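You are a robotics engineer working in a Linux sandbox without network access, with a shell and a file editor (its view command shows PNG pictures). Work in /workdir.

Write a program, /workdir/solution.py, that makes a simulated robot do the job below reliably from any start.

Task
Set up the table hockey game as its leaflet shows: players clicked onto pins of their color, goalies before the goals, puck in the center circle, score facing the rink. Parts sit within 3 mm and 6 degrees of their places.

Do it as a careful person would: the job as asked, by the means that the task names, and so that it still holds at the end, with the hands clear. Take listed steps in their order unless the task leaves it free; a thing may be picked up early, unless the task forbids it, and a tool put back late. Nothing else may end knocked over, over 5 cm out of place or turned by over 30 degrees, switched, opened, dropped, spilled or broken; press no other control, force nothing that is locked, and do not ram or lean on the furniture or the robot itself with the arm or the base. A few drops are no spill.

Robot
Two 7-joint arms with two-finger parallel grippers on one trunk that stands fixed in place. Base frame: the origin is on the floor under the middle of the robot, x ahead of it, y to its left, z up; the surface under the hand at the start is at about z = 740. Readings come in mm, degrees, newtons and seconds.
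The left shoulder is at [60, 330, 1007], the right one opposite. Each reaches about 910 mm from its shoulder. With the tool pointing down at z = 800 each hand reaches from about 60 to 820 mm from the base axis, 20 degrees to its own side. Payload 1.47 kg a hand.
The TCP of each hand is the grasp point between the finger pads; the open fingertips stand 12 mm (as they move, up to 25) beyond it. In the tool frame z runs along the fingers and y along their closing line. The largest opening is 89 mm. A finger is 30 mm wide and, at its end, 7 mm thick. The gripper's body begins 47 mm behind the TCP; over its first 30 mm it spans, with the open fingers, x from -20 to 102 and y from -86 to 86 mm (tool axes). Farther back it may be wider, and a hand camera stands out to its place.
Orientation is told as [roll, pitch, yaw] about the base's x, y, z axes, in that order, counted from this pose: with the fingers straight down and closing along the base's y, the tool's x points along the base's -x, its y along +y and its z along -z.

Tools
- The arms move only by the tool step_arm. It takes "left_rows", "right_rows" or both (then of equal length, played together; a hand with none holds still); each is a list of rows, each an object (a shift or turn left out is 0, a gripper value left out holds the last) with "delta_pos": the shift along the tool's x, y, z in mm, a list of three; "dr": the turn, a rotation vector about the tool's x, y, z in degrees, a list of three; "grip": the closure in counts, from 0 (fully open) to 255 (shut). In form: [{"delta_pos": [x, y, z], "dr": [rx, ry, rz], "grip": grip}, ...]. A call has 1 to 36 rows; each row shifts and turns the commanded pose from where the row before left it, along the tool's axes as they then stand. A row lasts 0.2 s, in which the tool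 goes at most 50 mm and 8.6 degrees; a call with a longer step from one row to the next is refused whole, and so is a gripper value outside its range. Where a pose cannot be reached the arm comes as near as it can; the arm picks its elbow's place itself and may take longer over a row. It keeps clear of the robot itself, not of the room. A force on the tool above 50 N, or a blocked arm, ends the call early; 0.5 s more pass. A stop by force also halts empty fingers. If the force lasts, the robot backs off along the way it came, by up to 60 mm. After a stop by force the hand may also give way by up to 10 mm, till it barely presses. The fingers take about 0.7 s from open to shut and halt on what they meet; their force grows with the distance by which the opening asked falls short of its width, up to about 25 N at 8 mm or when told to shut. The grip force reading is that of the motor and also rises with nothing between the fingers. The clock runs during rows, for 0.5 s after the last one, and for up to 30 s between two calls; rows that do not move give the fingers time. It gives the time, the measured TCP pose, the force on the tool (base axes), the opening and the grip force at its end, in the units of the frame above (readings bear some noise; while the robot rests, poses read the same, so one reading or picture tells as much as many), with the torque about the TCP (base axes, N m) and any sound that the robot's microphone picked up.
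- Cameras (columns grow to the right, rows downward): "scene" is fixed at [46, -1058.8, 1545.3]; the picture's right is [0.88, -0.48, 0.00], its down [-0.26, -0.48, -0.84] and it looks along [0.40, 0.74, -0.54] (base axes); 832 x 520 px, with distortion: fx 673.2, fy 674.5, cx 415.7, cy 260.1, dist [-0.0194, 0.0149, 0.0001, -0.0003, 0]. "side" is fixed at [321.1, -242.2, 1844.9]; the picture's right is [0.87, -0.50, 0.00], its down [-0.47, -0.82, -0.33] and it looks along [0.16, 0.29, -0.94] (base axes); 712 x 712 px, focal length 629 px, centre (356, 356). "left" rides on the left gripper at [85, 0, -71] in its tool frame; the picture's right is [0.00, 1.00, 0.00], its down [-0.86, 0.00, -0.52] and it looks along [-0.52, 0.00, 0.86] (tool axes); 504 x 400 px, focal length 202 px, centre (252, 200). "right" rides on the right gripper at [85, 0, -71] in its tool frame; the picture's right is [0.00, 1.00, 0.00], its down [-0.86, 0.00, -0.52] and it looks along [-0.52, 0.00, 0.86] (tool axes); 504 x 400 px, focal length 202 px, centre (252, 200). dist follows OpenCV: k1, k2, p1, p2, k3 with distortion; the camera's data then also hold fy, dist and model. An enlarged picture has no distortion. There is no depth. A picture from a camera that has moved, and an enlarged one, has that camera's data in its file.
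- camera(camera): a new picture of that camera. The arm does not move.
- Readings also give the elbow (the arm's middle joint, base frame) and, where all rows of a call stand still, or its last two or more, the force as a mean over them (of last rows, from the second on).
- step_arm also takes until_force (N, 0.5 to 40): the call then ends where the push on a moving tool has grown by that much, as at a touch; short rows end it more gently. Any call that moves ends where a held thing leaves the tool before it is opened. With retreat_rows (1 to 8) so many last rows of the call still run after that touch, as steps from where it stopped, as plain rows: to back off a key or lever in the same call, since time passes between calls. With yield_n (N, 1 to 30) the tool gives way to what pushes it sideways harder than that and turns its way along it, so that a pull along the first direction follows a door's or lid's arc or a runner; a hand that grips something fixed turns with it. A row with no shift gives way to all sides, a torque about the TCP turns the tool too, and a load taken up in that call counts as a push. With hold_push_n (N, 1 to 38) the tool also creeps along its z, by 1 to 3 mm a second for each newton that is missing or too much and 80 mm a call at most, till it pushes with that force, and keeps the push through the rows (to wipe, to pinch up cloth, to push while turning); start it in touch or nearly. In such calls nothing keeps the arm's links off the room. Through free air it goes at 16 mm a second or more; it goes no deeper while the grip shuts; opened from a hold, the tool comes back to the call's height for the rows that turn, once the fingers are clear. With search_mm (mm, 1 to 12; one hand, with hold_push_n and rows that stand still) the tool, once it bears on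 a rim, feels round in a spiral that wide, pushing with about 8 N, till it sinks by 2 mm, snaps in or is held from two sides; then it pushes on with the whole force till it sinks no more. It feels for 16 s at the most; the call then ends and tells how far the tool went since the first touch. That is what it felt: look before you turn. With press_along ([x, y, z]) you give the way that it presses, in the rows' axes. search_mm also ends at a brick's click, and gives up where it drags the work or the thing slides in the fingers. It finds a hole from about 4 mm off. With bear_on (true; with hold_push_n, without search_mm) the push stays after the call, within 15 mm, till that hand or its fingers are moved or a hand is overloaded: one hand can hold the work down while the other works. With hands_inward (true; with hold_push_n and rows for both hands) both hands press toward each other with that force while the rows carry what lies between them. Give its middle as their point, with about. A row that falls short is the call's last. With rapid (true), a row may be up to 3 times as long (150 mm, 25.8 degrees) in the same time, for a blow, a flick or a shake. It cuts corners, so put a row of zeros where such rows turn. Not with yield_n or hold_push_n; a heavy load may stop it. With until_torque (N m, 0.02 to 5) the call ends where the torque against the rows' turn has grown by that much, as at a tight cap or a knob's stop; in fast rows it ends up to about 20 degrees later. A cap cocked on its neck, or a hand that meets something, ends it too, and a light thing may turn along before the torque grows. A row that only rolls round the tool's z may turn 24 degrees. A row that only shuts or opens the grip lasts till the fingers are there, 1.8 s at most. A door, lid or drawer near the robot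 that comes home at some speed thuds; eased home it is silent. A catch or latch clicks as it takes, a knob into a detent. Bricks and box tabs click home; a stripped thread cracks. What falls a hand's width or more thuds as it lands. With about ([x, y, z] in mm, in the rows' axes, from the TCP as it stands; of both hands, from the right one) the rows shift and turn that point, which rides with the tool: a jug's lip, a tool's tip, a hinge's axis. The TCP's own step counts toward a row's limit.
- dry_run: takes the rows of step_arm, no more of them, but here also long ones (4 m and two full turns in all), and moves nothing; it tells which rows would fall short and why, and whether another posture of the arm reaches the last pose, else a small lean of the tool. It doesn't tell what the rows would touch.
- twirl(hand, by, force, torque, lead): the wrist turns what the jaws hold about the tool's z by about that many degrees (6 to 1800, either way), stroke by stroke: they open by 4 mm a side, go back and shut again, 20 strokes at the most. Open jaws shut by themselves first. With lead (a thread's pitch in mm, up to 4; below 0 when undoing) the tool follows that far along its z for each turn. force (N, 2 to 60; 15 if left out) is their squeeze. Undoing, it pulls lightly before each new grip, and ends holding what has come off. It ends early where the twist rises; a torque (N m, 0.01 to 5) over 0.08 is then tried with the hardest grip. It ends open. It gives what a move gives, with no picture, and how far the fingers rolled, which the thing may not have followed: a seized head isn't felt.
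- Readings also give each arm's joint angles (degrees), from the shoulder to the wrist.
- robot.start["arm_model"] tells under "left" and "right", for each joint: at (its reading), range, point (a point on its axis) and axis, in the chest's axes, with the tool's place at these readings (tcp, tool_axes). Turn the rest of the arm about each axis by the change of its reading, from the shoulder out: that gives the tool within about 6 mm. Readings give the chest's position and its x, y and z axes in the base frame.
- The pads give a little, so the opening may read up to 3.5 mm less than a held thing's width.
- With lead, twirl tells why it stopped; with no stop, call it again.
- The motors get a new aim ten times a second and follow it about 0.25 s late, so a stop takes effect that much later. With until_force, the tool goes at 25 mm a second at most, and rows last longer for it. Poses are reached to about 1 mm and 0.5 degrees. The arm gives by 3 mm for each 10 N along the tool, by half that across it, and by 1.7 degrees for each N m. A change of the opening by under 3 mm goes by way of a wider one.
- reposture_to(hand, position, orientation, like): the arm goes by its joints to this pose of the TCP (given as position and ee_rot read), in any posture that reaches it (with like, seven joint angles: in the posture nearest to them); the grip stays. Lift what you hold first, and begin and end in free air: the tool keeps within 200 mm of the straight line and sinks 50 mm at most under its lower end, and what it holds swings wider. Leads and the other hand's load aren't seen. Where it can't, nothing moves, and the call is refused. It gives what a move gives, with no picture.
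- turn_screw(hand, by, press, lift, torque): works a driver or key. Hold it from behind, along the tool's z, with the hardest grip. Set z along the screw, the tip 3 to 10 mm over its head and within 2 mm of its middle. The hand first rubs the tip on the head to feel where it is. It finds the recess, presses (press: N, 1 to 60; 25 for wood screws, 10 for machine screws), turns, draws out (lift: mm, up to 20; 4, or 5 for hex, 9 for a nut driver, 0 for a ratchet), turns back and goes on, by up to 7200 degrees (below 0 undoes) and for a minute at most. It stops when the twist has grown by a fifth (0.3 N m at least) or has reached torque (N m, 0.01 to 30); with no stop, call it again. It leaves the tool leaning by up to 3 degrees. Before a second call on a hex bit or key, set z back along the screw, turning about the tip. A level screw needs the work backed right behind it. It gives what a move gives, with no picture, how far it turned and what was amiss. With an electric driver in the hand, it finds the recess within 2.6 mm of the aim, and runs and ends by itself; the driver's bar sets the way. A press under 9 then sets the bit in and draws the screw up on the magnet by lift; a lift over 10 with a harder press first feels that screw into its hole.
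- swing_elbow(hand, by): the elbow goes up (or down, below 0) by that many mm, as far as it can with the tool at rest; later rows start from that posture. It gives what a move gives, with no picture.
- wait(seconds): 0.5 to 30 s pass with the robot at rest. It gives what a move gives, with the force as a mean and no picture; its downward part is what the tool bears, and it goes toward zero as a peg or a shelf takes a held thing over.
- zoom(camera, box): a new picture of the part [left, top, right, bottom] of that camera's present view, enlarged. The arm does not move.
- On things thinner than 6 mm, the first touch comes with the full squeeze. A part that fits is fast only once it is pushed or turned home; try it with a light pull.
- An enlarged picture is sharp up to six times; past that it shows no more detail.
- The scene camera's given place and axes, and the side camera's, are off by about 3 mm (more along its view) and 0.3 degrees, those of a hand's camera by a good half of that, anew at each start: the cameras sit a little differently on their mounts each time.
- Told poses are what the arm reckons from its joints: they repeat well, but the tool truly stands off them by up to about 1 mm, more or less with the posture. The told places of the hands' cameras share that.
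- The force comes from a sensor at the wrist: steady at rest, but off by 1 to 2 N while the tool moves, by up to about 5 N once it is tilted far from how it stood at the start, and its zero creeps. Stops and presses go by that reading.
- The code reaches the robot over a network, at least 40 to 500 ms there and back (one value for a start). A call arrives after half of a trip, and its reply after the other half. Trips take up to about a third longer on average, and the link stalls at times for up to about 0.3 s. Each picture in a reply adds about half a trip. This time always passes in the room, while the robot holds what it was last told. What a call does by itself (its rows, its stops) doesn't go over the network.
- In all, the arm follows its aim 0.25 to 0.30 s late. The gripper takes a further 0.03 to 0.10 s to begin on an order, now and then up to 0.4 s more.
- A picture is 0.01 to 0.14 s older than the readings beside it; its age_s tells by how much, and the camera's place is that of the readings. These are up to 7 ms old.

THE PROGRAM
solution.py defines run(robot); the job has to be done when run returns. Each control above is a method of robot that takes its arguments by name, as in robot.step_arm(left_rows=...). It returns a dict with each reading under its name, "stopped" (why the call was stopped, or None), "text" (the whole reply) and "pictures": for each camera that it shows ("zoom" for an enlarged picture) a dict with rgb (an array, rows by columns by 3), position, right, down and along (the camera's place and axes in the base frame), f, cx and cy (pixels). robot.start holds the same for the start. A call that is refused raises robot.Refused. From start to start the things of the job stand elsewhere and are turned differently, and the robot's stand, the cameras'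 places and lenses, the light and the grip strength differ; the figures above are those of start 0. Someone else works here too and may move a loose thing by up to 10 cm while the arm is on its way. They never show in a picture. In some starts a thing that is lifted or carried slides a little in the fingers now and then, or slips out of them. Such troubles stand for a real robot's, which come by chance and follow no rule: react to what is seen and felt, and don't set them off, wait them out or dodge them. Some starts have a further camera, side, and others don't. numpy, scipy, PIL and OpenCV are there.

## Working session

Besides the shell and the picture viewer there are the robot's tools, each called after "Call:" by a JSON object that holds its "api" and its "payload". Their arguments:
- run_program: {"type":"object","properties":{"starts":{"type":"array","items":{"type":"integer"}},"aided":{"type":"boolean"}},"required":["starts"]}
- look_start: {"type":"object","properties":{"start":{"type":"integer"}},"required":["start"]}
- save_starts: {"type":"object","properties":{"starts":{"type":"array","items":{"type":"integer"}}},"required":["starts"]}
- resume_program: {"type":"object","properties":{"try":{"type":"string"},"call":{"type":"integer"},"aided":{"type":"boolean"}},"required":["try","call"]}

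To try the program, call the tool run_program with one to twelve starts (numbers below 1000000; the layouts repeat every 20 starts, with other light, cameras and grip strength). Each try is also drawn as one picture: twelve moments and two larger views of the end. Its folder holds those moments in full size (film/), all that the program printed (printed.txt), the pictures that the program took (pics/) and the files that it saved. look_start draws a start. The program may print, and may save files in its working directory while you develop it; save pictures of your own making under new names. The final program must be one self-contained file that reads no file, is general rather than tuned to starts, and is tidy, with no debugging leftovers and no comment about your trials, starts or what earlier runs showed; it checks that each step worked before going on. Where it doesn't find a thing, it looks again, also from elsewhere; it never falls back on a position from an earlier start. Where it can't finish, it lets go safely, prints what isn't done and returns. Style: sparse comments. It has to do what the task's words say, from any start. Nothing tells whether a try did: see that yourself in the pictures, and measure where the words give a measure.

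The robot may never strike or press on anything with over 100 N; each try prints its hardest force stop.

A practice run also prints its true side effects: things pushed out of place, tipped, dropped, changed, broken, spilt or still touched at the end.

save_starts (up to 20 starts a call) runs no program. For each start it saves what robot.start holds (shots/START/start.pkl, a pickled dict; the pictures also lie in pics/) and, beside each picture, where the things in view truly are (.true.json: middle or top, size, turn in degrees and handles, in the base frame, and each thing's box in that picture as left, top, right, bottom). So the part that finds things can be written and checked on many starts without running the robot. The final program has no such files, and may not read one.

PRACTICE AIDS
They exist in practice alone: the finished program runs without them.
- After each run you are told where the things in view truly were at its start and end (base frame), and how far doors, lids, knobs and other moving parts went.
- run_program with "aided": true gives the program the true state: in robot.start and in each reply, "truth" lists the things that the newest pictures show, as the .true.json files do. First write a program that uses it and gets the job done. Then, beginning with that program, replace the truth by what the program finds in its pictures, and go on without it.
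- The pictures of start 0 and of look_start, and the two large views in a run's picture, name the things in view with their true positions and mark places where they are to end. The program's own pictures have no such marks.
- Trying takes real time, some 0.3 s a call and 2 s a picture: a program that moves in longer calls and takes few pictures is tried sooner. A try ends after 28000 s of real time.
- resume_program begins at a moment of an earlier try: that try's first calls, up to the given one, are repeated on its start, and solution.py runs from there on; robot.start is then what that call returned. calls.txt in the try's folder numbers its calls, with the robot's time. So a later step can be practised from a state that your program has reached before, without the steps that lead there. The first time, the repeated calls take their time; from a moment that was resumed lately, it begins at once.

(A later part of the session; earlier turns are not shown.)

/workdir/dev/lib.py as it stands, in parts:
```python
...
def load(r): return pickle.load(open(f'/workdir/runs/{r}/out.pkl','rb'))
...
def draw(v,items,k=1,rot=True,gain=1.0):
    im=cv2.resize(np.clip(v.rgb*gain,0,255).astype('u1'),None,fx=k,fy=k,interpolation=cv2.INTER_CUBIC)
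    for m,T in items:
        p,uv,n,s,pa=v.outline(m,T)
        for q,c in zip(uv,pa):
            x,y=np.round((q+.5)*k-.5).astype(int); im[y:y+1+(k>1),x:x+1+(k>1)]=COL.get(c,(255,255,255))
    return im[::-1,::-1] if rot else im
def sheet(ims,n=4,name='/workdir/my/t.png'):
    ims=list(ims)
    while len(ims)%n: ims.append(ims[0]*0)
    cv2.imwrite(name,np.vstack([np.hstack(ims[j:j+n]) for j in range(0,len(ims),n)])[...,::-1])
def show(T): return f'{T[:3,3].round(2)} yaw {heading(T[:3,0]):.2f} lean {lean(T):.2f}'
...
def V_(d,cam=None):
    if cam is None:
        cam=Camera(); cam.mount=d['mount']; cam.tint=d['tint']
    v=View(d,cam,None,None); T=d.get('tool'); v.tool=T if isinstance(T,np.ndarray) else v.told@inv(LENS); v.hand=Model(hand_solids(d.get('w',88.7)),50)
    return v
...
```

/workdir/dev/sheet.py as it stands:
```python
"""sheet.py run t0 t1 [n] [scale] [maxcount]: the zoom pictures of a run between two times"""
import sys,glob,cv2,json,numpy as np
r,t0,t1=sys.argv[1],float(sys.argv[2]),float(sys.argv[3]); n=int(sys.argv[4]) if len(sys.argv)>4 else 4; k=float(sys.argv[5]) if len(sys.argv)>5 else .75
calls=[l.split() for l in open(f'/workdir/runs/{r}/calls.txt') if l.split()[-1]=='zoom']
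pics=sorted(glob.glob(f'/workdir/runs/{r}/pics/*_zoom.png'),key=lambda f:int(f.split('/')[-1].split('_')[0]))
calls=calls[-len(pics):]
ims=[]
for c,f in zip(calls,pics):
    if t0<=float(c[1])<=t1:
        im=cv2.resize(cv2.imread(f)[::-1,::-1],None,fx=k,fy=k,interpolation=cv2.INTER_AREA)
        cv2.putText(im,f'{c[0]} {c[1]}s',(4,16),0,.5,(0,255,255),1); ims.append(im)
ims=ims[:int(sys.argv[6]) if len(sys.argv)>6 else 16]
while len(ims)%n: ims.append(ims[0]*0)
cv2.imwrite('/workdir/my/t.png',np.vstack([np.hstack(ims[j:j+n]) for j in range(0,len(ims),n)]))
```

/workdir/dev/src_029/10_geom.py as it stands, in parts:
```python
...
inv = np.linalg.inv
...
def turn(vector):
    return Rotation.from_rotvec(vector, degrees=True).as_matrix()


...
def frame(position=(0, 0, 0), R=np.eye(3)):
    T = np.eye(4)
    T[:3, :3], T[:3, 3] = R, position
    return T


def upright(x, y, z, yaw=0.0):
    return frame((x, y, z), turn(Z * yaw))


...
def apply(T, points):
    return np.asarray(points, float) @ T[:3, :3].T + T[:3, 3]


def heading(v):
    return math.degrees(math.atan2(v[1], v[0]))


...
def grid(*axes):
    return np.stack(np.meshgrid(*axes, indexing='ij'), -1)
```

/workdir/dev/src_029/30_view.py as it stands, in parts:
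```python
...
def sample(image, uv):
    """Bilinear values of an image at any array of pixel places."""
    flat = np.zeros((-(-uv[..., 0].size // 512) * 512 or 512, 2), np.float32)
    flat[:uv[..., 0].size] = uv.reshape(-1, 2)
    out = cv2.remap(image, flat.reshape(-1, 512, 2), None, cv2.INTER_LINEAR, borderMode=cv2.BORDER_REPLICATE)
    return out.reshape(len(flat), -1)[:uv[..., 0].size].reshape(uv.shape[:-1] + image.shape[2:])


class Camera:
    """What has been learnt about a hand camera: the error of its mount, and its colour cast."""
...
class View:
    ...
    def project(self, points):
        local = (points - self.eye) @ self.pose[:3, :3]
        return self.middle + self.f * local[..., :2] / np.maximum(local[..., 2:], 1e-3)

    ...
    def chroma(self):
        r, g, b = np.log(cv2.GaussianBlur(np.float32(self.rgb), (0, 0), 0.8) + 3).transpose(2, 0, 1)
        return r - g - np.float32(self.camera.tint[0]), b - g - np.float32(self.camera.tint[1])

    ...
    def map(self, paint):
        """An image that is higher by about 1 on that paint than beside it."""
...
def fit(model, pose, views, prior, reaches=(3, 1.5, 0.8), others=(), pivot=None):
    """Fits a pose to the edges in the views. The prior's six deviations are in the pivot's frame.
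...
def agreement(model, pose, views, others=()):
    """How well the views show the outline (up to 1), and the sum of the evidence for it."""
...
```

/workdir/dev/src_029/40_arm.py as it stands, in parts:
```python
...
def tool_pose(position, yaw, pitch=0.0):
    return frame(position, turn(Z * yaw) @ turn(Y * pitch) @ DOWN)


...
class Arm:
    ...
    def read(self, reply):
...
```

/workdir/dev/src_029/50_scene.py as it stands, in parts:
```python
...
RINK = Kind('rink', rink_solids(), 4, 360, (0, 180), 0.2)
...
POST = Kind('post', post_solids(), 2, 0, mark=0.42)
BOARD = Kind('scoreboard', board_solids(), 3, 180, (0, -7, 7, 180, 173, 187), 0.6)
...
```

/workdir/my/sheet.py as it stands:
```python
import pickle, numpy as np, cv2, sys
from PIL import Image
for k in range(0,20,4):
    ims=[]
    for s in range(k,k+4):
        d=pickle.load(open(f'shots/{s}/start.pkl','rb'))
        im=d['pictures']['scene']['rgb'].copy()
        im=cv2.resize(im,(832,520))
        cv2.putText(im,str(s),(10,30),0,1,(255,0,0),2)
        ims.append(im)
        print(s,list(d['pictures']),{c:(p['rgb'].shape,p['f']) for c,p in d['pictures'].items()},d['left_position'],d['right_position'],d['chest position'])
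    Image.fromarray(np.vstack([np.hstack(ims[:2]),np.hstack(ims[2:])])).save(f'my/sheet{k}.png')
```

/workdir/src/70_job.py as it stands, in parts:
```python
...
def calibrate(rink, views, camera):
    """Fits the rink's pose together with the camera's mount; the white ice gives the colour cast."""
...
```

View /workdir/my/t.png

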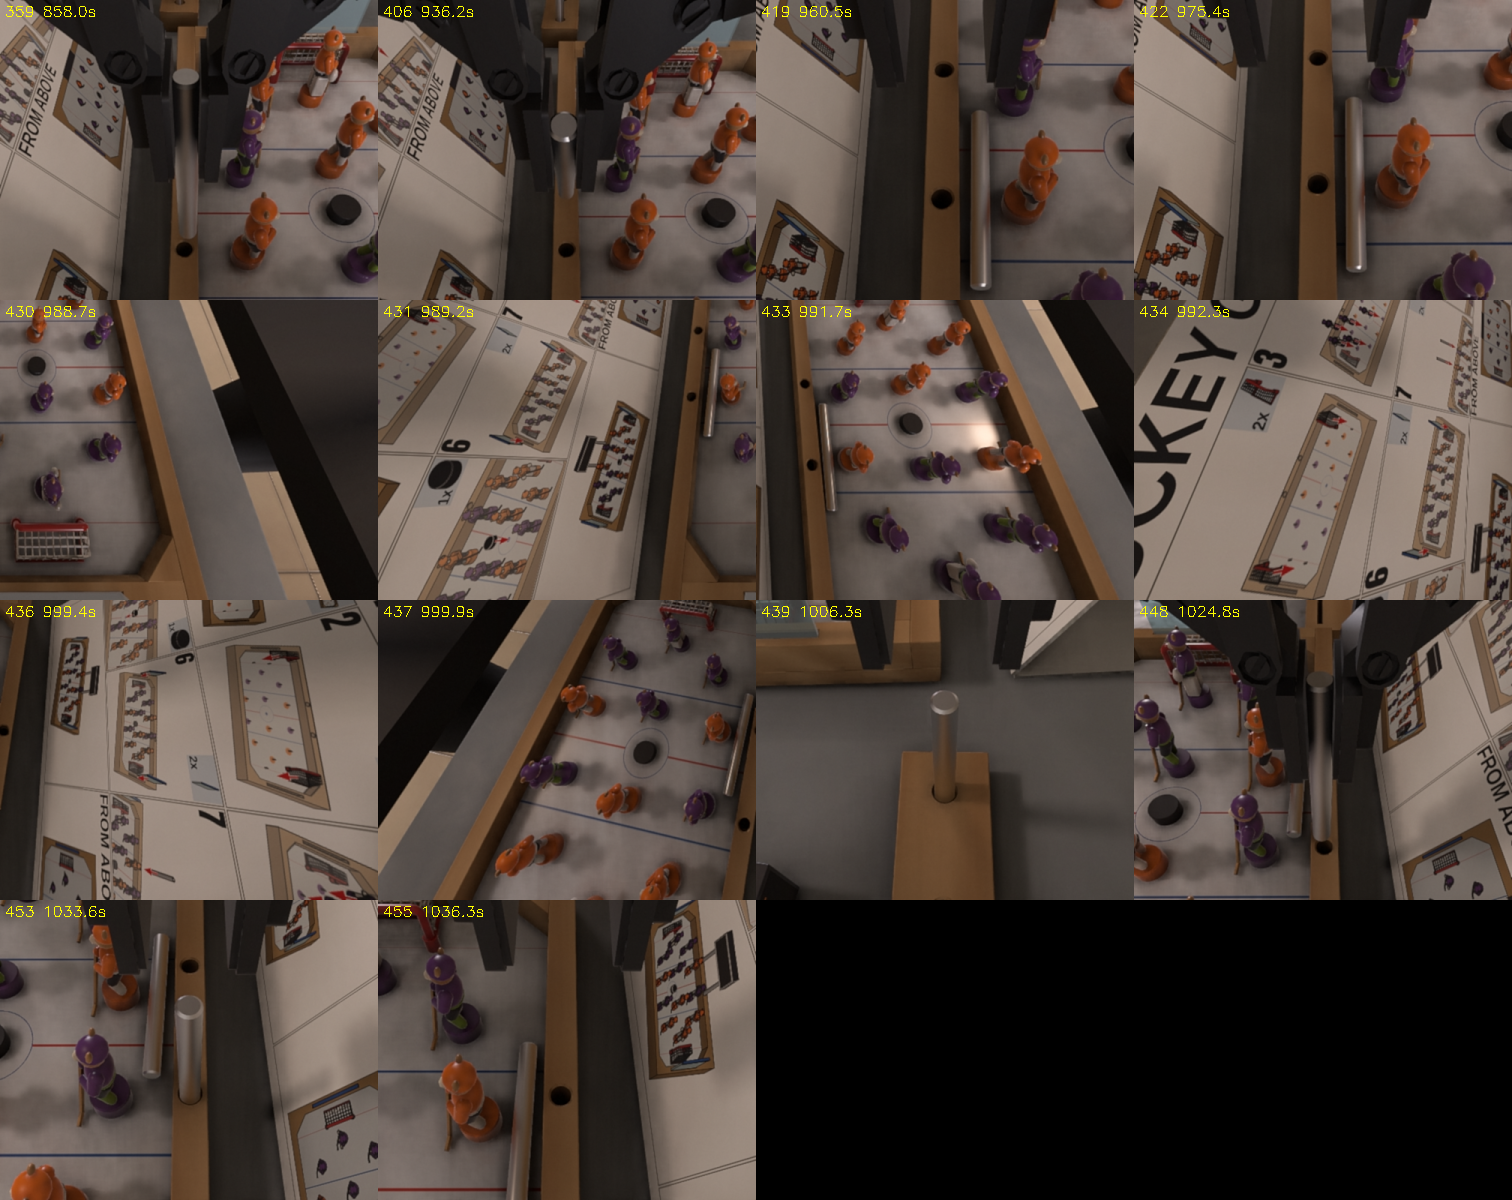

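```bash
cd /workdir; cat >> dev/lib.py <<'EOF'
def run_views(r):
    """the zoom pictures of a run by call number"""
    calls=[l.split() for l in open(f'/workdir/runs/{r}/calls.txt') if l.split()[-1]=='zoom']
    pics=sorted(glob.glob(f'/workdir/runs/{r}/pics/*_zoom.png'),key=lambda f:int(f.split('/')[-1].split('_')[0]))
    return {int(c[0]):f for c,f in zip(calls[-len(pics):],pics)}
def pic_view(f,cam=None,w=88.7):
    d=json.load(open(f[:-4]+'.json')); d=dict(d,rgb=cv2.imread(f)[...,::-1].copy(),w=w)
    for a,b in (('position','pos'),('along','forward')):
        if a not in d: d[a]=d[b]
    d['position']=np.array(d['position']); return V_(d,cam or Camera())
EOF
cat runs/031_start117/pics/$(ls runs/031_start117/pics | grep json | tail -1); python3 dev/sheet.py 031_start117 830 940 3 1.0; cat > /tmp/a.py <<'EOF'
exec(open('/workdir/dev/lib.py').read())
P=run_views('031_start117')
for c in (350,359,406,419,448):
    v=pic_view(P[c]); print(c,v.tool[:3,3],'z',v.tool[:3,2],'x',v.tool[:3,0],v.f)
EOF
python3 /tmp/a.py
```

```text
{"position": [582.2, 45.8, 1122.0], "right": [0.984, -0.1781, -0.0046], "down": [-0.1502, -0.8428, 0.5168], "along": [-0.0958, -0.5079, -0.8561], "f": 403.0, "cx": 0.0, "cy": 400.0, "age_s": 0.129}350 [ 591.21 -369.84  906.25] z [-0.  0. -1.] x [-0.03 -1.   -0.  ] 601.5
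359 [582.82  18.46 888.34] z [-0.  0. -1.] x [0. 1. 0.] 423.2
406 [585.11  18.87 881.6 ] z [-0. -0. -1.] x [ 0.  1. -0.] 395.1
419 [582.5   22.13 913.79] z [-0.01  0.   -1.  ] x [-0.  1.  0.] 604.5
448 [583.56 -60.91 886.9 ] z [-0.  0. -1.] x [-0. -1. -0.] 422.0
```

View /workdir/my/t.png

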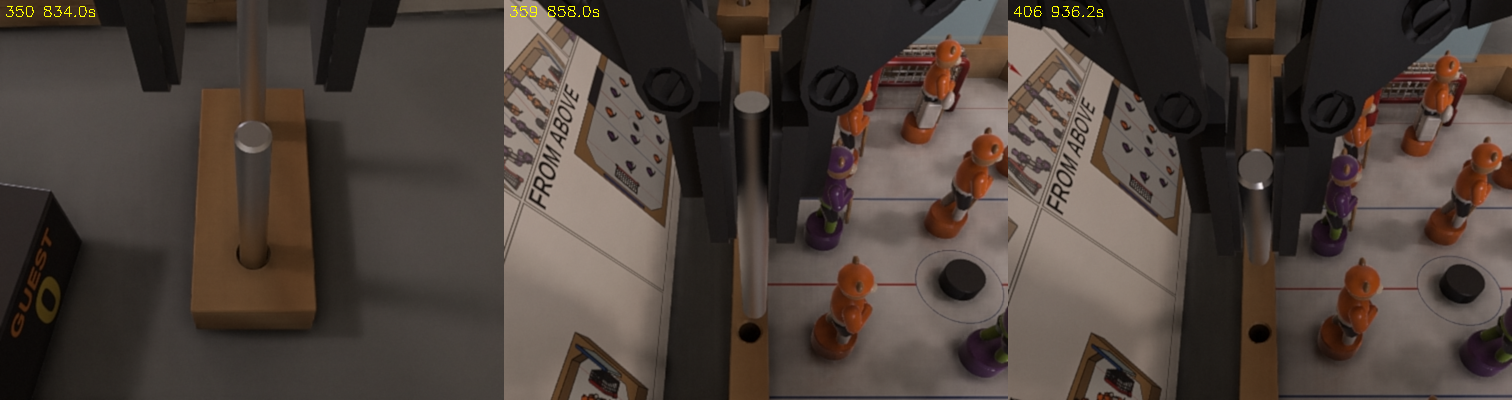

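```bash
cd /workdir; for d in runs/02[1-79]_* runs/031_*; do s=$(grep -ho "the [a-z ]* slipped out" $d/printed.txt $d/trace.txt 2>/dev/null | sort | uniq -c | tr -s ' \n' ' '); [ -n "$s" ] && echo "$d: $s"; done; for d in runs/02[1-7]_*; do grep -H -B2 "slipped out" $d/trace.txt | cut -c6-230 | grep -v "fit\|rec" ; done | head -50; tail -n 75 runs/031_start115/calls.txt | awk '{printf "%s:%s:%s ", $1,$2,substr($4,1,1)}'
```

```text
runs/021_start33:  1 the scoreboard slipped out 
runs/022_start27:  2 the goal slipped out 
runs/022_start48:  2 the post slipped out 
runs/027_start61:  8 the purple skater slipped out 
runs/027_start67:  8 the purple skater slipped out 
runs/027_start69:  8 the purple skater slipped out 
runs/027_start73:  2 the goal slipped out 2 the post slipped out 8 the purple skater slipped out 
runs/027_start74:  8 the purple skater slipped out 
runs/027_start75:  8 the purple skater slipped out 
runs/027_start76:  8 the purple skater slipped out 
runs/027_start77:  4 the orange goalie slipped out 4 the purple skater slipped out 
runs/027_start78:  2 the goal slipped out 8 the purple skater slipped out 
runs/027_start79:  2 the goal slipped out 8 the purple skater slipped out 
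runs/031_start111:  1 the goal slipped out 
runs/031_start113:  1 the scoreboard slipped out 
runs/031_start119:  1 the post slipped out 
022_start27/trace.txt- 467  913.8     step_arm {} [576.1, -289.7, 863.8] [0.2, -0.1, 0.4] 0.0 stops so far: 1, the hardest at 50 N
022_start27/trace.txt- 467  913.8   width 0.0 J [ 18  16 -14 116   2  48  71] drift 5
022_start27/trace.txt: 467  913.8 SETBACK the goal slipped out (array([ 576.1, -289.7,  863.8]),)
022_start48/trace.txt- 365  733.0   OPENING 9.6 0.0 [719.1, -435.8, 882.8]
022_start48/trace.txt- 366  733.9   width 0.0 J [-25  48  28  65 -21  72  90] drift 21
022_start48/trace.txt: 366  733.9 SETBACK the post slipped out (array([ 719. , -435.8,  882.7]),)
027_start61/trace.txt- 116  220.0 SETBACK FORCED DROP purple skater 25
027_start61/trace.txt- 120  225.5   width 0.0 J [ 23  55  58  77 -46  73 -97] drift 47
027_start61/trace.txt: 120  225.5 SETBACK the purple skater slipped out (array([392.6, 217.5, 855.3]),)

027_start61/trace.txt- 137  262.6 SETBACK FORCED DROP purple skater 45
027_start61/trace.txt- 141  268.5   width 0.0 J [-32 -45  65 149  46  63 118] drift 46
027_start61/trace.txt: 141  268.5 SETBACK the purple skater slipped out (array([327.2, 131.4, 875.4]),)

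027_start61/trace.txt- 157  299.5 SETBACK FORCED DROP purple skater 35
027_start61/trace.txt- 161  305.1   width 0.0 J [-12  47  39  74 -30  68 120] drift 30
027_start61/trace.txt: 161  305.1 SETBACK the purple skater slipped out (array([692.7, 183.7, 864.8]),)

027_start61/trace.txt- 176  335.0 SETBACK FORCED DROP purple skater 45
027_start61/trace.txt- 180  340.9   width 0.0 J [-48 -14  56 142  16  48 -23] drift 16
027_start61/trace.txt: 180  340.9 SETBACK the purple skater slipped out (array([442.5, 274.6, 875. ]),)
027_start67/trace.txt- 119  230.8 SETBACK FORCED DROP purple skater 25
027_start67/trace.txt- 123  236.4   width 0.0 J [-38  14  64 129 -18  46  58] drift 18
027_start67/trace.txt: 123  236.4 SETBACK the purple skater slipped out (array([471.4, 137.8, 855.1]),)

027_start67/trace.txt- 139  270.9 SETBACK FORCED DROP purple skater 45
027_start67/trace.txt- 143  277.1   width 0.0 J [  -1   -4   19  137    2   46 -148] drift 2
027_start67/trace.txt: 143  277.1 SETBACK the purple skater slipped out (array([452. , 203.3, 875.5]),)

027_start67/trace.txt- 159  308.9 SETBACK FORCED DROP purple skater 35
027_start67/trace.txt- 163  314.8   width 0.0 J [-12  19  37 114 -14  51 -82] drift 15
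027_start67/trace.txt: 163  314.8 SETBACK the purple skater slipped out (array([537.5, 133.4, 865.3]),)

027_start67/trace.txt- 178  339.5 SETBACK FORCED DROP purple skater 45
027_start67/trace.txt- 182  345.6   width 0.0 J [ -1  11  18 120  -4  50  89] drift 4
027_start67/trace.txt: 182  345.6 SETBACK the purple skater slipped out (array([531.6, 193.1, 874.9]),)
027_start69/trace.txt- 118  227.2 SETBACK FORCED DROP purple skater 25
027_start69/trace.txt- 122  232.7   width 0.0 J [-33 -44  36 168  30  54   6] drift 30
027_start69/trace.txt: 122  232.7 SETBACK the purple skater slipped out (array([308.5, 336.3, 855.7]),)

027_start69/trace.txt- 138  265.8 SETBACK FORCED DROP purple skater 45
027_start69/trace.txt- 142  271.5   width 0.0 J [  21  -44  -24  166  -20   56 -129] drift 20
027_start69/trace.txt: 142  271.5 SETBACK the purple skater slipped out (array([306.9, 335.9, 875.3]),)

027_start69/trace.txt- 157  296.1 SETBACK FORCED DROP purple skater 35
027_start69/trace.txt- 161  301.7   width 0.0 J [-48 -46  33 168  28  57  90] drift 28
027_start69/trace.txt: 161  301.7 SETBACK the purple skater slipped out (array([290.9, 404. , 865.5]),)

027_start69/trace.txt- 177  335.0 SETBACK FORCED DROP purple skater 45
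027_start69/trace.txt- 181  340.8   width 0.0 J [ 10 -47 -30 167 -25  59 -54] drift 25
447:945.9:z 448:949.1:s 449:949.3:z 450:949.6:z 451:952.6:s 452:952.8:z 453:953.1:z 454:955.6:s 455:955.8:z 456:956.1:z 457:963.3:s 458:963.5:z 459:963.8:z 460:966.1:s 461:966.3:z 462:966.6:z 463:977.1:s 464:979.0:s 465:979.2:z 466:979.5:z 467:981.7:s 468:981.9:z 469:982.2:z 470:984.5:s 471:984.8:z 472:985.0:z 473:987.4:s 474:987.6:z 475:987.9:z 476:990.4:s 477:990.6:z 478:990.9:z 479:993.3:s 480:993.5:z 481:993.7:z 482:995.5:s 483:995.7:z 484:996.0:z 485:1002.4:s 486:1002.6:z 487:1002.9:z 488:1005.2:s 489:1005.4:z 490:1005.7:z 491:1008.8:s 492:1014.7:s 493:1016.6:s 494:1016.8:z 495:1017.1:z 496:1020.0:s 497:1020.2:z 498:1020.5:z 499:1023.4:s 500:1023.6:z 501:1023.9:z 502:1026.1:s 503:1026.3:z 504:1026.6:z 505:1029.0:s 506:1029.3:z 507:1029.5:z 508:1031.7:s 509:1031.9:z 510:1032.2:z 511:1034.0:s 512:1034.2:z 513:1034.5:z 514:1040.9:s 515:1041.1:z 516:1041.4:z 517:1043.7:s 518:1044.0:z 519:1044.3:z 520:1050.0:s 521:1051.9:r 
```

```bash
cd /workdir; sed -n '405,447p' runs/031_start115/calls.txt | awk '{printf "%s:%s:%s ", $1,$2,substr($4,1,1)}'; python3 dev/sheet.py 031_start115 880 935 4 .75 12
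```

```text
405:883.3:z 406:894.7:s 407:896.0:s 408:896.2:z 409:896.5:z 410:898.7:s 411:898.9:z 412:899.2:z 413:901.5:s 414:901.6:z 415:902.0:z 416:904.3:s 417:904.5:z 418:904.8:z 419:907.3:s 420:907.5:z 421:907.8:z 422:910.8:s 423:911.0:z 424:911.2:z 425:913.8:s 426:914.0:z 427:914.3:z 428:921.5:s 429:921.7:z 430:922.0:z 431:924.9:s 432:925.1:z 433:925.4:z 434:928.1:s 435:934.8:s 436:936.1:s 437:936.3:z 438:936.6:z 439:938.7:s 440:938.9:z 441:939.2:z 442:942.0:s 443:942.1:z 444:942.4:z 445:945.4:s 446:945.6:z 447:945.9:z 
```

View /workdir/my/t.png

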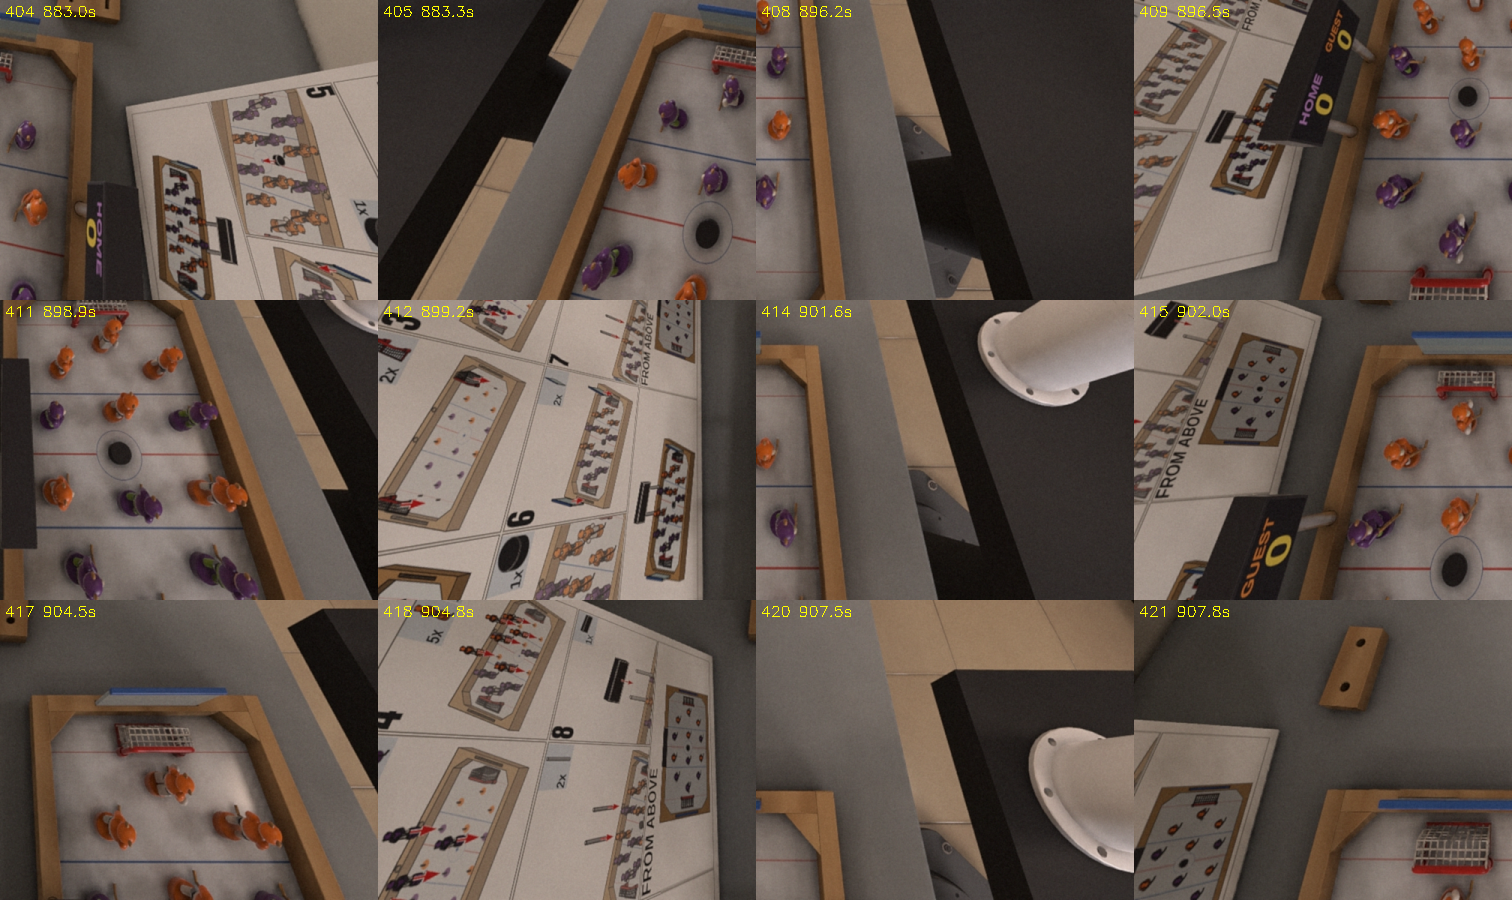

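```bash
cd /workdir; cat dev/exp5.py; echo ------; cat dev/drop3.py; echo -----; cat dev/build.py; cat > /tmp/a.py <<'EOF'
exec(open('/workdir/dev/lib.py').read())
P=run_views('031_start117')
print(sorted(P)[:60])
EOF
python3 /tmp/a.py
```

```text
def run(robot):
    import pickle
    np.set_printoptions(precision=2,suppress=True,linewidth=200)
    arm=Arm(robot,'left'); T0=arm.pose; out=[]
    last={}
    _read=arm.read
    def read(r): last.update(r); return _read(r)
    arm.read=read
    print('start',T0[:3,3],last.get('left_ee_rot'))
    rim=T0[2,3]-16
    def probe(dx,dy,yaw):
        T=nudged(T0,np.r_[dx,dy,-12.5,0,0,yaw])
        arm.move(T,speed=40); top=arm.pose; q0=np.array(last['left_ft_torque']); f0=arm.force
        h=arm.press(rim-5,2.5,14)
        out.append((dx,dy,yaw,offset(top,T0),offset(arm.pose,T0),arm.force-f0,np.array(last['left_ft_torque'])-q0))
        arm.move(shifted(arm.aim,Z*(rim+3.5-h)),speed=40)
        return h-rim
    for yaw in (0,0.35,-0.35):
        print('yaw',yaw)
        for dy in (0,.5,-.5,1,-1,1.5,-1.5):
            print(f'{dy:5.1f}',' '.join(f'{probe(dx,dy,yaw):5.1f}' for dx in (-3,-2,-1,0,1,2,3)),flush=True)
    pickle.dump(out,open('scan.pkl','wb'))
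------
_travel=Job.travel; DROPS=[14,0]
def travel(self,arm,goal,opening=None):
    if arm.load and arm.load.kind is POST and DROPS and arm.load.pose[2,3]>TABLE+2:
        tilt=DROPS.pop(); tr('SETBACK FORCED DROP post',tilt)
        P=Planner(self.scene,self.arms,0,Thing(GOAL,arm.load.pose))
        stop=next(P.spots(ice=False))[0].pose
        T=nudged(shifted(arm.aim,(stop-arm.load.pose)[:3,3]+Z*5),np.r_[0,0,0,tilt,0,0])
        _travel(self,arm,T); arm.grip(arm.opening+14); self.rise(arm,40,60); arm.grip(0); return True
    return _travel(self,arm,goal,opening)
Job.travel=travel
_ls=leaflet_steps
def leaflet_steps(rink): return _ls(rink)[5:]
-----
import glob,sys
src='\n\n\n'.join(open(f).read().strip() for f in sorted(glob.glob('/workdir/src/[0-9]*.py')))
for f in sys.argv[1:]: src+='\n\n\n'+open(f).read()
open('/workdir/solution.py','w').write(src.rstrip()+'\n')
compile(src,'s','exec'); print(src.count('\n'),'lines')
[7, 9, 11, 13, 15, 17, 20, 21, 23, 24, 26, 27, 29, 30, 32, 33, 35, 36, 38, 39, 41, 42, 44, 45, 48, 50, 52, 54, 57, 58, 60, 61, 63, 64, 66, 67, 69, 70, 72, 73, 75, 76, 78, 79, 81, 82, 84, 90, 95, 99, 105, 110, 112, 118, 124, 126, 132, 137, 141, 147]
```

```bash
cd /workdir; cat > /tmp/a.py <<'EOF'
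exec(open('/workdir/dev/lib.py').read())
P=run_views('031_start117')
cam=Camera(); rink=upright(469.5,-20,740,-90)
V=[pic_view(P[c],cam) for c in (11,13,15,17)]
rink=calibrate(rink,V,cam); print('right',show(rink),cam.mount)
cam2=Camera(); V=[pic_view(P[c],cam2) for c in (48,50,52,54)]
rink2=calibrate(rink,V,cam2); print('left',show(rink2),cam2.mount)
ims=[]
for c in (359,406,448):
    v=pic_view(P[c],cam,9.6); pivot=tool_pose(v.tool[:3,3],heading(v.tool[:3,1])-90)
    best=[]
    for pitch in range(-24,25,4):
      for dx in (-4,0,4):
        T=v.tool@frame((dx,0,0),turn(Y*pitch))@frame((0,0,91.5),np.diag([-1,1,-1.]))
        T,s=fit(POST.model,T,[v],(3,.5,3,1,3,0),pivot=pivot); a=agreement(POST.model,T,[v]); best.append((a[1],s,pitch,T))
    best.sort(key=lambda b:-b[0])
    for b in best[:3]: print(c,round(b[0],1),round(b[1],2),b[2],'foot',b[3][:3,3],'axis',b[3][:3,2]*57.3,'tool',v.tool[:3,3])
    hole=apply(rink,(-40 if c<440 else 40,116,40))
    R,s=fit(RINK.model,rink,[v],(2,2,.4,0,0,.2),(3.5,1.5,.8),[(POST.model,best[0][3])],frame(hole))
    print('  hole',hole,apply(R@inv(rink),hole))
    ims.append(draw(v,[(POST.model,best[0][3]),(RINK.model,R)],1))
sheet(ims,3)
EOF
python3 /tmp/a.py
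```

```text
right [469.42 -20.1  740.05] yaw -90.14 lean 0.00 [-0.83 -2.08  1.01 -0.07  0.1   0.06]
left [468.47 -20.8  740.03] yaw -90.01 lean 0.00 [ 0.55  0.78 -0.01 -0.1   0.04  0.05]
359 12.1 0.74 4 foot [583.73  29.66 800.53] axis [-0.18 -3.67 57.18] tool [582.82  18.46 888.34]
359 11.9 0.76 8 foot [583.36  27.55 795.3 ] axis [-0.46 -8.32 56.69] tool [582.82  18.46 888.34]
359 11.7 0.79 0 foot [582.34  15.92 795.29] axis [ 0.77 -1.14 57.29] tool [582.82  18.46 888.34]
  hole [585.52  19.62 780.05] [584.79  19.06 780.06]
406 9.1 0.78 -24 foot [584.95 -12.39 798.03] axis [ 0.56 23.6  52.21] tool [585.11  18.87 881.6 ]
406 7.9 0.78 -24 foot [584.99 -10.85 800.16] axis [ 0.54 20.58 53.47] tool [585.11  18.87 881.6 ]
406 7.8 0.77 -24 foot [584.91 -12.62 798.  ] axis [ 0.68 20.22 53.61] tool [585.11  18.87 881.6 ]
  hole [585.52  19.62 780.05] [585.04  20.1  780.08]
448 12.3 0.85 -4 foot [583.11 -59.93 796.07] axis [ 0.11 -1.45 57.28] tool [583.56 -60.91 886.9 ]
448 12.1 0.84 4 foot [583.99 -67.61 794.25] axis [-0.78  5.7  57.01] tool [583.56 -60.91 886.9 ]
448 12.0 0.8 8 foot [584.03 -67.58 794.  ] axis [-0.83  6.18 56.96] tool [583.56 -60.91 886.9 ]
  hole [585.33 -60.38 780.05] [584.83 -60.3  780.  ]
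```

View /workdir/my/t.png

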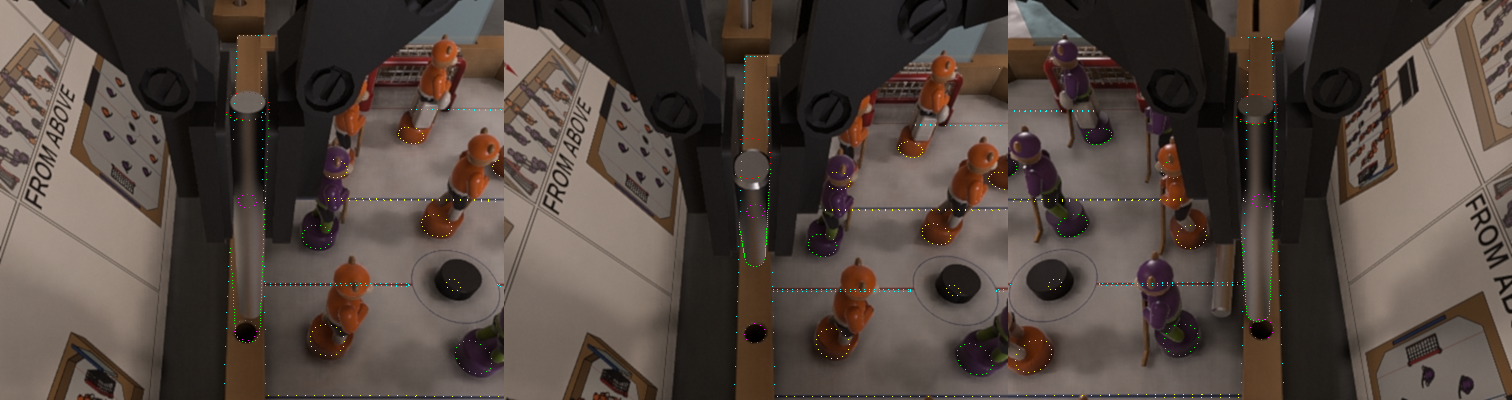

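```bash
cd /workdir; cat > dev/n1.py <<'EOF'
exec(open('/workdir/dev/lib.py').read())
D=pickle.load(open('/workdir/dev/k2.pkl','rb')); S=[d for d in D if d['k']=='post']
ims=[]
for d in S[::3][:14]:
    v=d['v']; u,w=v.project(apply(d['T1'],Z*0)).astype(int); u2,w2=v.project(apply(d['T1'],Z*100)).astype(int)
    def crop(im,u,w): return cv2.resize(np.pad(im,((60,60),(60,60),(0,0)))[w+30:w+90,u+42:u+78],None,fx=3,fy=3,interpolation=cv2.INTER_CUBIC)[::-1,::-1]
    g=lambda m:np.dstack([np.clip(m*255,0,255).astype('u1')]*3)
    st=np.hypot(*v.chroma())
    ims.append(np.vstack([crop(np.clip(v.rgb*1.4,0,255).astype('u1'),u2,w2),crop(np.clip(v.rgb*1.4,0,255).astype('u1'),u,w),crop(g(v.map('wood')),u,w),crop(g(st),u,w)]))
sheet(ims,14)
EOF
python3 dev/n1.py
```

```text
(no output)
```

View /workdir/my/t.png

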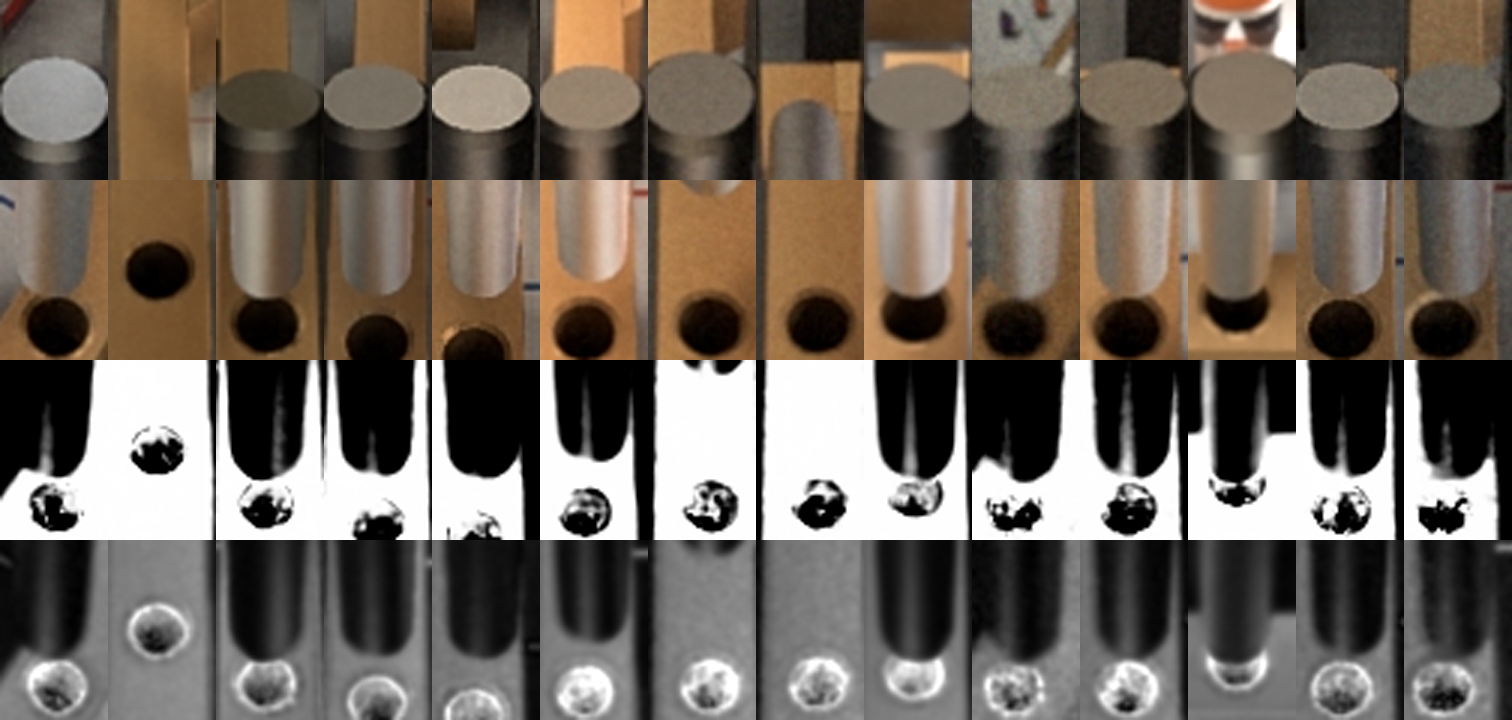

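```bash
cd /workdir; for r in 027_start73 027_start78 027_start79 022_start48; do grep -B6 -A3 "the \(goal\|post\|scoreboard\) slipped" runs/$r/trace.txt | grep -v "fit\|rec\|^$" | cut -c1-200; echo; done | head -60; cat runs/021_start33/printed.txt | head; tail -5 runs/021_start33/trace.txt | cut -c1-200;  sed -n '395,432p' runs/031_start113/calls.txt | awk '{printf "%s:%s:%s ", $1,$2,substr($4,1,1)}'; python3 dev/sheet.py 031_start113 985 1075 4 .75 8
```

```text
  83  128.5 FOUND 27 lacking [] 43s
  83  128.5 MOVE goal left cost 0.0 from [468.9  97.3 740. ] yaw 79.2 lean 0.0 to [469.9 -15.1 755.9] yaw -90.0 lean 0.0 depth 8 grip [ 0.   0.  33.6] spin 0 tilt 0 w 65.4 (81, 75) 0s
  88  172.9   width 65.2 J [ -1  22  30 128 -19  34 -58] drift 19
  88  172.9 SETBACK FORCED DROP goal 45
  92  179.2   width 0.0 J [ -5  10  35 126  -8  46 -65] drift 8
  92  179.2 SETBACK the goal slipped out (array([469.6,  98.2, 858.9]),)
--
 515 1085.8 MOVE post right cost 0.0 from [ 608.9 -492.9  745. ] yaw 100.5 lean 0.0 to [ 586.1 -211.   759.9] yaw -90.1 lean 0.0 depth 20 grip [ 0.   0.  91.9] spin -180 tilt 0 w 9.9 (26, 20) 0s
 520 1096.3   width 9.7 J [-160  -36  136  100   30   56 -136] drift 30
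 522 1101.9     step_arm {} [598.9, -378.4, 912.8] [-0.4, 1.6, 0.6] 0.0 stopped in row 16 (right hand): the held thing left the tool; the commanded pose is now the measured one
 522 1101.9   OPENING 9.7 0.0 [598.9, -378.4, 912.8]
 523 1102.8   width 0.0 J [-132  -32  116  104   31   65  -50] drift 31
 523 1102.8 SETBACK the post slipped out (array([ 599.6, -379.5,  912.1]),)

  95  207.5 MOVE goal right cost 1.6 from [ 625.6 -183.4  740. ] yaw -173.2 lean 0.0 to [ 471.8 -225.   756.2] yaw 90.0 lean 0.0 depth 8 grip [ 1.5  0.  33.5] spin 0 tilt 10 w 65.4 (75, 75) 1s
  97  217.6     reposture_to {'hand': 'left'} [210.3, 590.1, 1080.1] [0.4, 0.0, -0.2] 88.7 
 102  230.7   width 65.1 J [-14  36  31 110 -35  33  32] drift 32
 102  230.7 SETBACK FORCED DROP goal 45
 106  238.1   width 0.0 J [-20  28  39 108 -28  42  26] drift 25
 106  238.1 SETBACK the goal slipped out (array([ 625. , -184.9,  858.6]),)

  83  118.7 FOUND 27 lacking [] 42s
  83  118.7 MOVE goal left cost 0.5 from [743.3 152.2 740.1] yaw -16.4 lean 0.0 to [470.7 -14.7 756.1] yaw -90.0 lean 0.0 depth 8 grip [-0.7  0.  33.6] spin -180 tilt 5 w 65.4 (81, 75) 1s
  88  160.1   width 65.1 J [ -8  64  41  62 -41  61  16] drift 42
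  88  160.1 SETBACK FORCED DROP goal 45
  92  166.0   width 0.0 J [ -7  58  42  59 -37  70  14] drift 37
  92  166.0 SETBACK the goal slipped out (array([742. , 152.7, 859.1]),)

 358  719.4     reposture_to {'hand': 'right'} [210.5, -590.2, 1080.1] [-0.1, 0.2, 0.5] 20.8 
 364  730.8   width 9.6 J [-26  51  27  68 -23  66  91] drift 23
 365  733.0     step_arm {} [719.1, -435.8, 882.8] [-0.3, 0.2, 0.0] 0.0 stopped in row 6 (right hand): the held thing left the tool; the commanded pose is now the measured one
 365  733.0   OPENING 9.6 0.0 [719.1, -435.8, 882.8]
 366  733.9   width 0.0 J [-25  48  28  65 -21  72  90] drift 21
 366  733.9 SETBACK the post slipped out (array([ 719. , -435.8,  882.7]),)
 376  751.1 FOUND 27 lacking [] 0s

EXIT the scoreboard slipped out
 359  767.0     reposture_to {'hand': 'right'} [210.3, -590.0, 1080.1] [-0.3, 0.7, 0.4] 20.7 
 361  772.4   rec confirm scoreboard v 103 [0.3 0.2 0.4] 0.42
 364  778.6   width 21.8 J [-24  60  24  60 -23  65  78] drift 23
 375  800.8 FOUND 27 lacking [] 1s
 375  800.8 END cpu 130s
395:1010.4:s 396:1011.0:z 397:1011.7:z 398:1023.2:s 399:1024.9:s 400:1025.4:z 401:1026.1:z 402:1028.8:s 403:1029.3:z 404:1030.1:z 405:1032.9:s 406:1033.5:z 407:1034.2:z 408:1037.1:s 409:1037.6:z 410:1038.4:z 411:1041.4:s 412:1041.9:z 413:1042.6:z 414:1045.3:s 415:1045.8:z 416:1046.6:z 417:1049.0:s 418:1049.5:z 419:1050.3:z 420:1057.2:s 421:1057.8:z 422:1058.6:z 423:1061.5:s 424:1062.0:z 425:1062.8:z 426:1065.9:s 427:1073.0:s 428:1074.7:s 429:1075.2:z 430:1076.0:z 431:1078.5:s 432:1078.9:z 
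```

View /workdir/my/t.png

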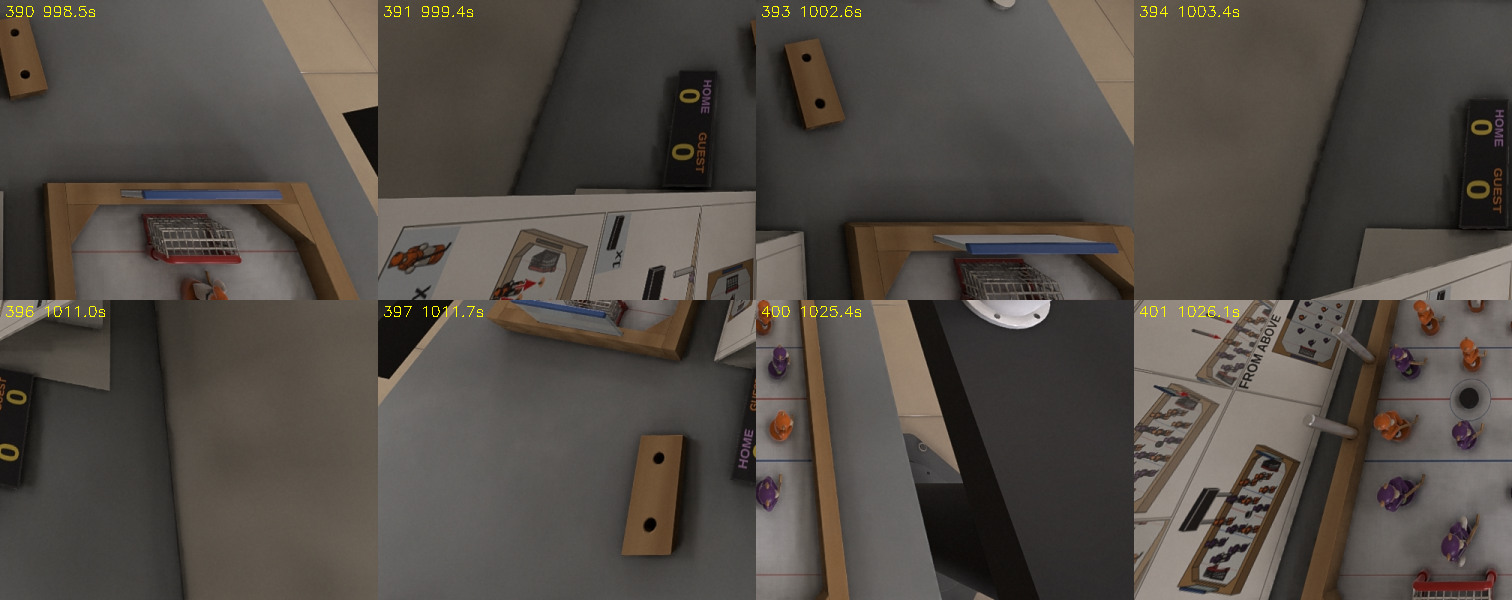

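```bash
cd /workdir; cat > /tmp/a.py <<'EOF'
exec(open('/workdir/dev/lib.py').read())
P=run_views('031_start113')
cam=Camera(); rink=upright(469.5,-170,740,-90)
V=[pic_view(P[c],cam) for c in sorted(P)[2:6]]; print(sorted(P)[:8])
rink=calibrate(rink,V,cam); print('right',show(rink),cam.mount,cam.tint)
v=pic_view(P[391],cam)
B=upright(711,-438,751,89)@frame(R=turn(X*-90))@frame((0,0,-23))
B,s=fit(BOARD.model,B,[v],(3,3,.3,0,0,4)); print(show(B),s)
g=grid(np.arange(-65,65,.2),[-11],np.arange(51,-5,-.2))[:,0].transpose(1,0,2)
uv=v.project(apply(B,g))
im=np.clip(sample(np.float32(v.rgb),uv)*2,0,255).astype('u1')
m=(np.dstack([sample(v.map(p),uv) for p in ('orange','yellow','purple')])*255).astype('u1')
for a in (im,m):
    for x in range(-60,61,10): a[:6,(x+65)*5]=255
    for z in range(0,47,10): a[(51-z)*5,:6]=255
sheet([im,m],2)
EOF
python3 /tmp/a.py
```

```text
[6, 8, 10, 12, 14, 16, 19, 20]
right [ 469.83 -170.18  740.03] yaw -89.89 lean 0.00 [ 0.3  -1.13  1.93 -0.23  0.02 -0.  ] [ 0.03 -0.02]
[ 733.   -437.15  750.89] yaw 89.67 lean 90.00 0.6737861037254333
```

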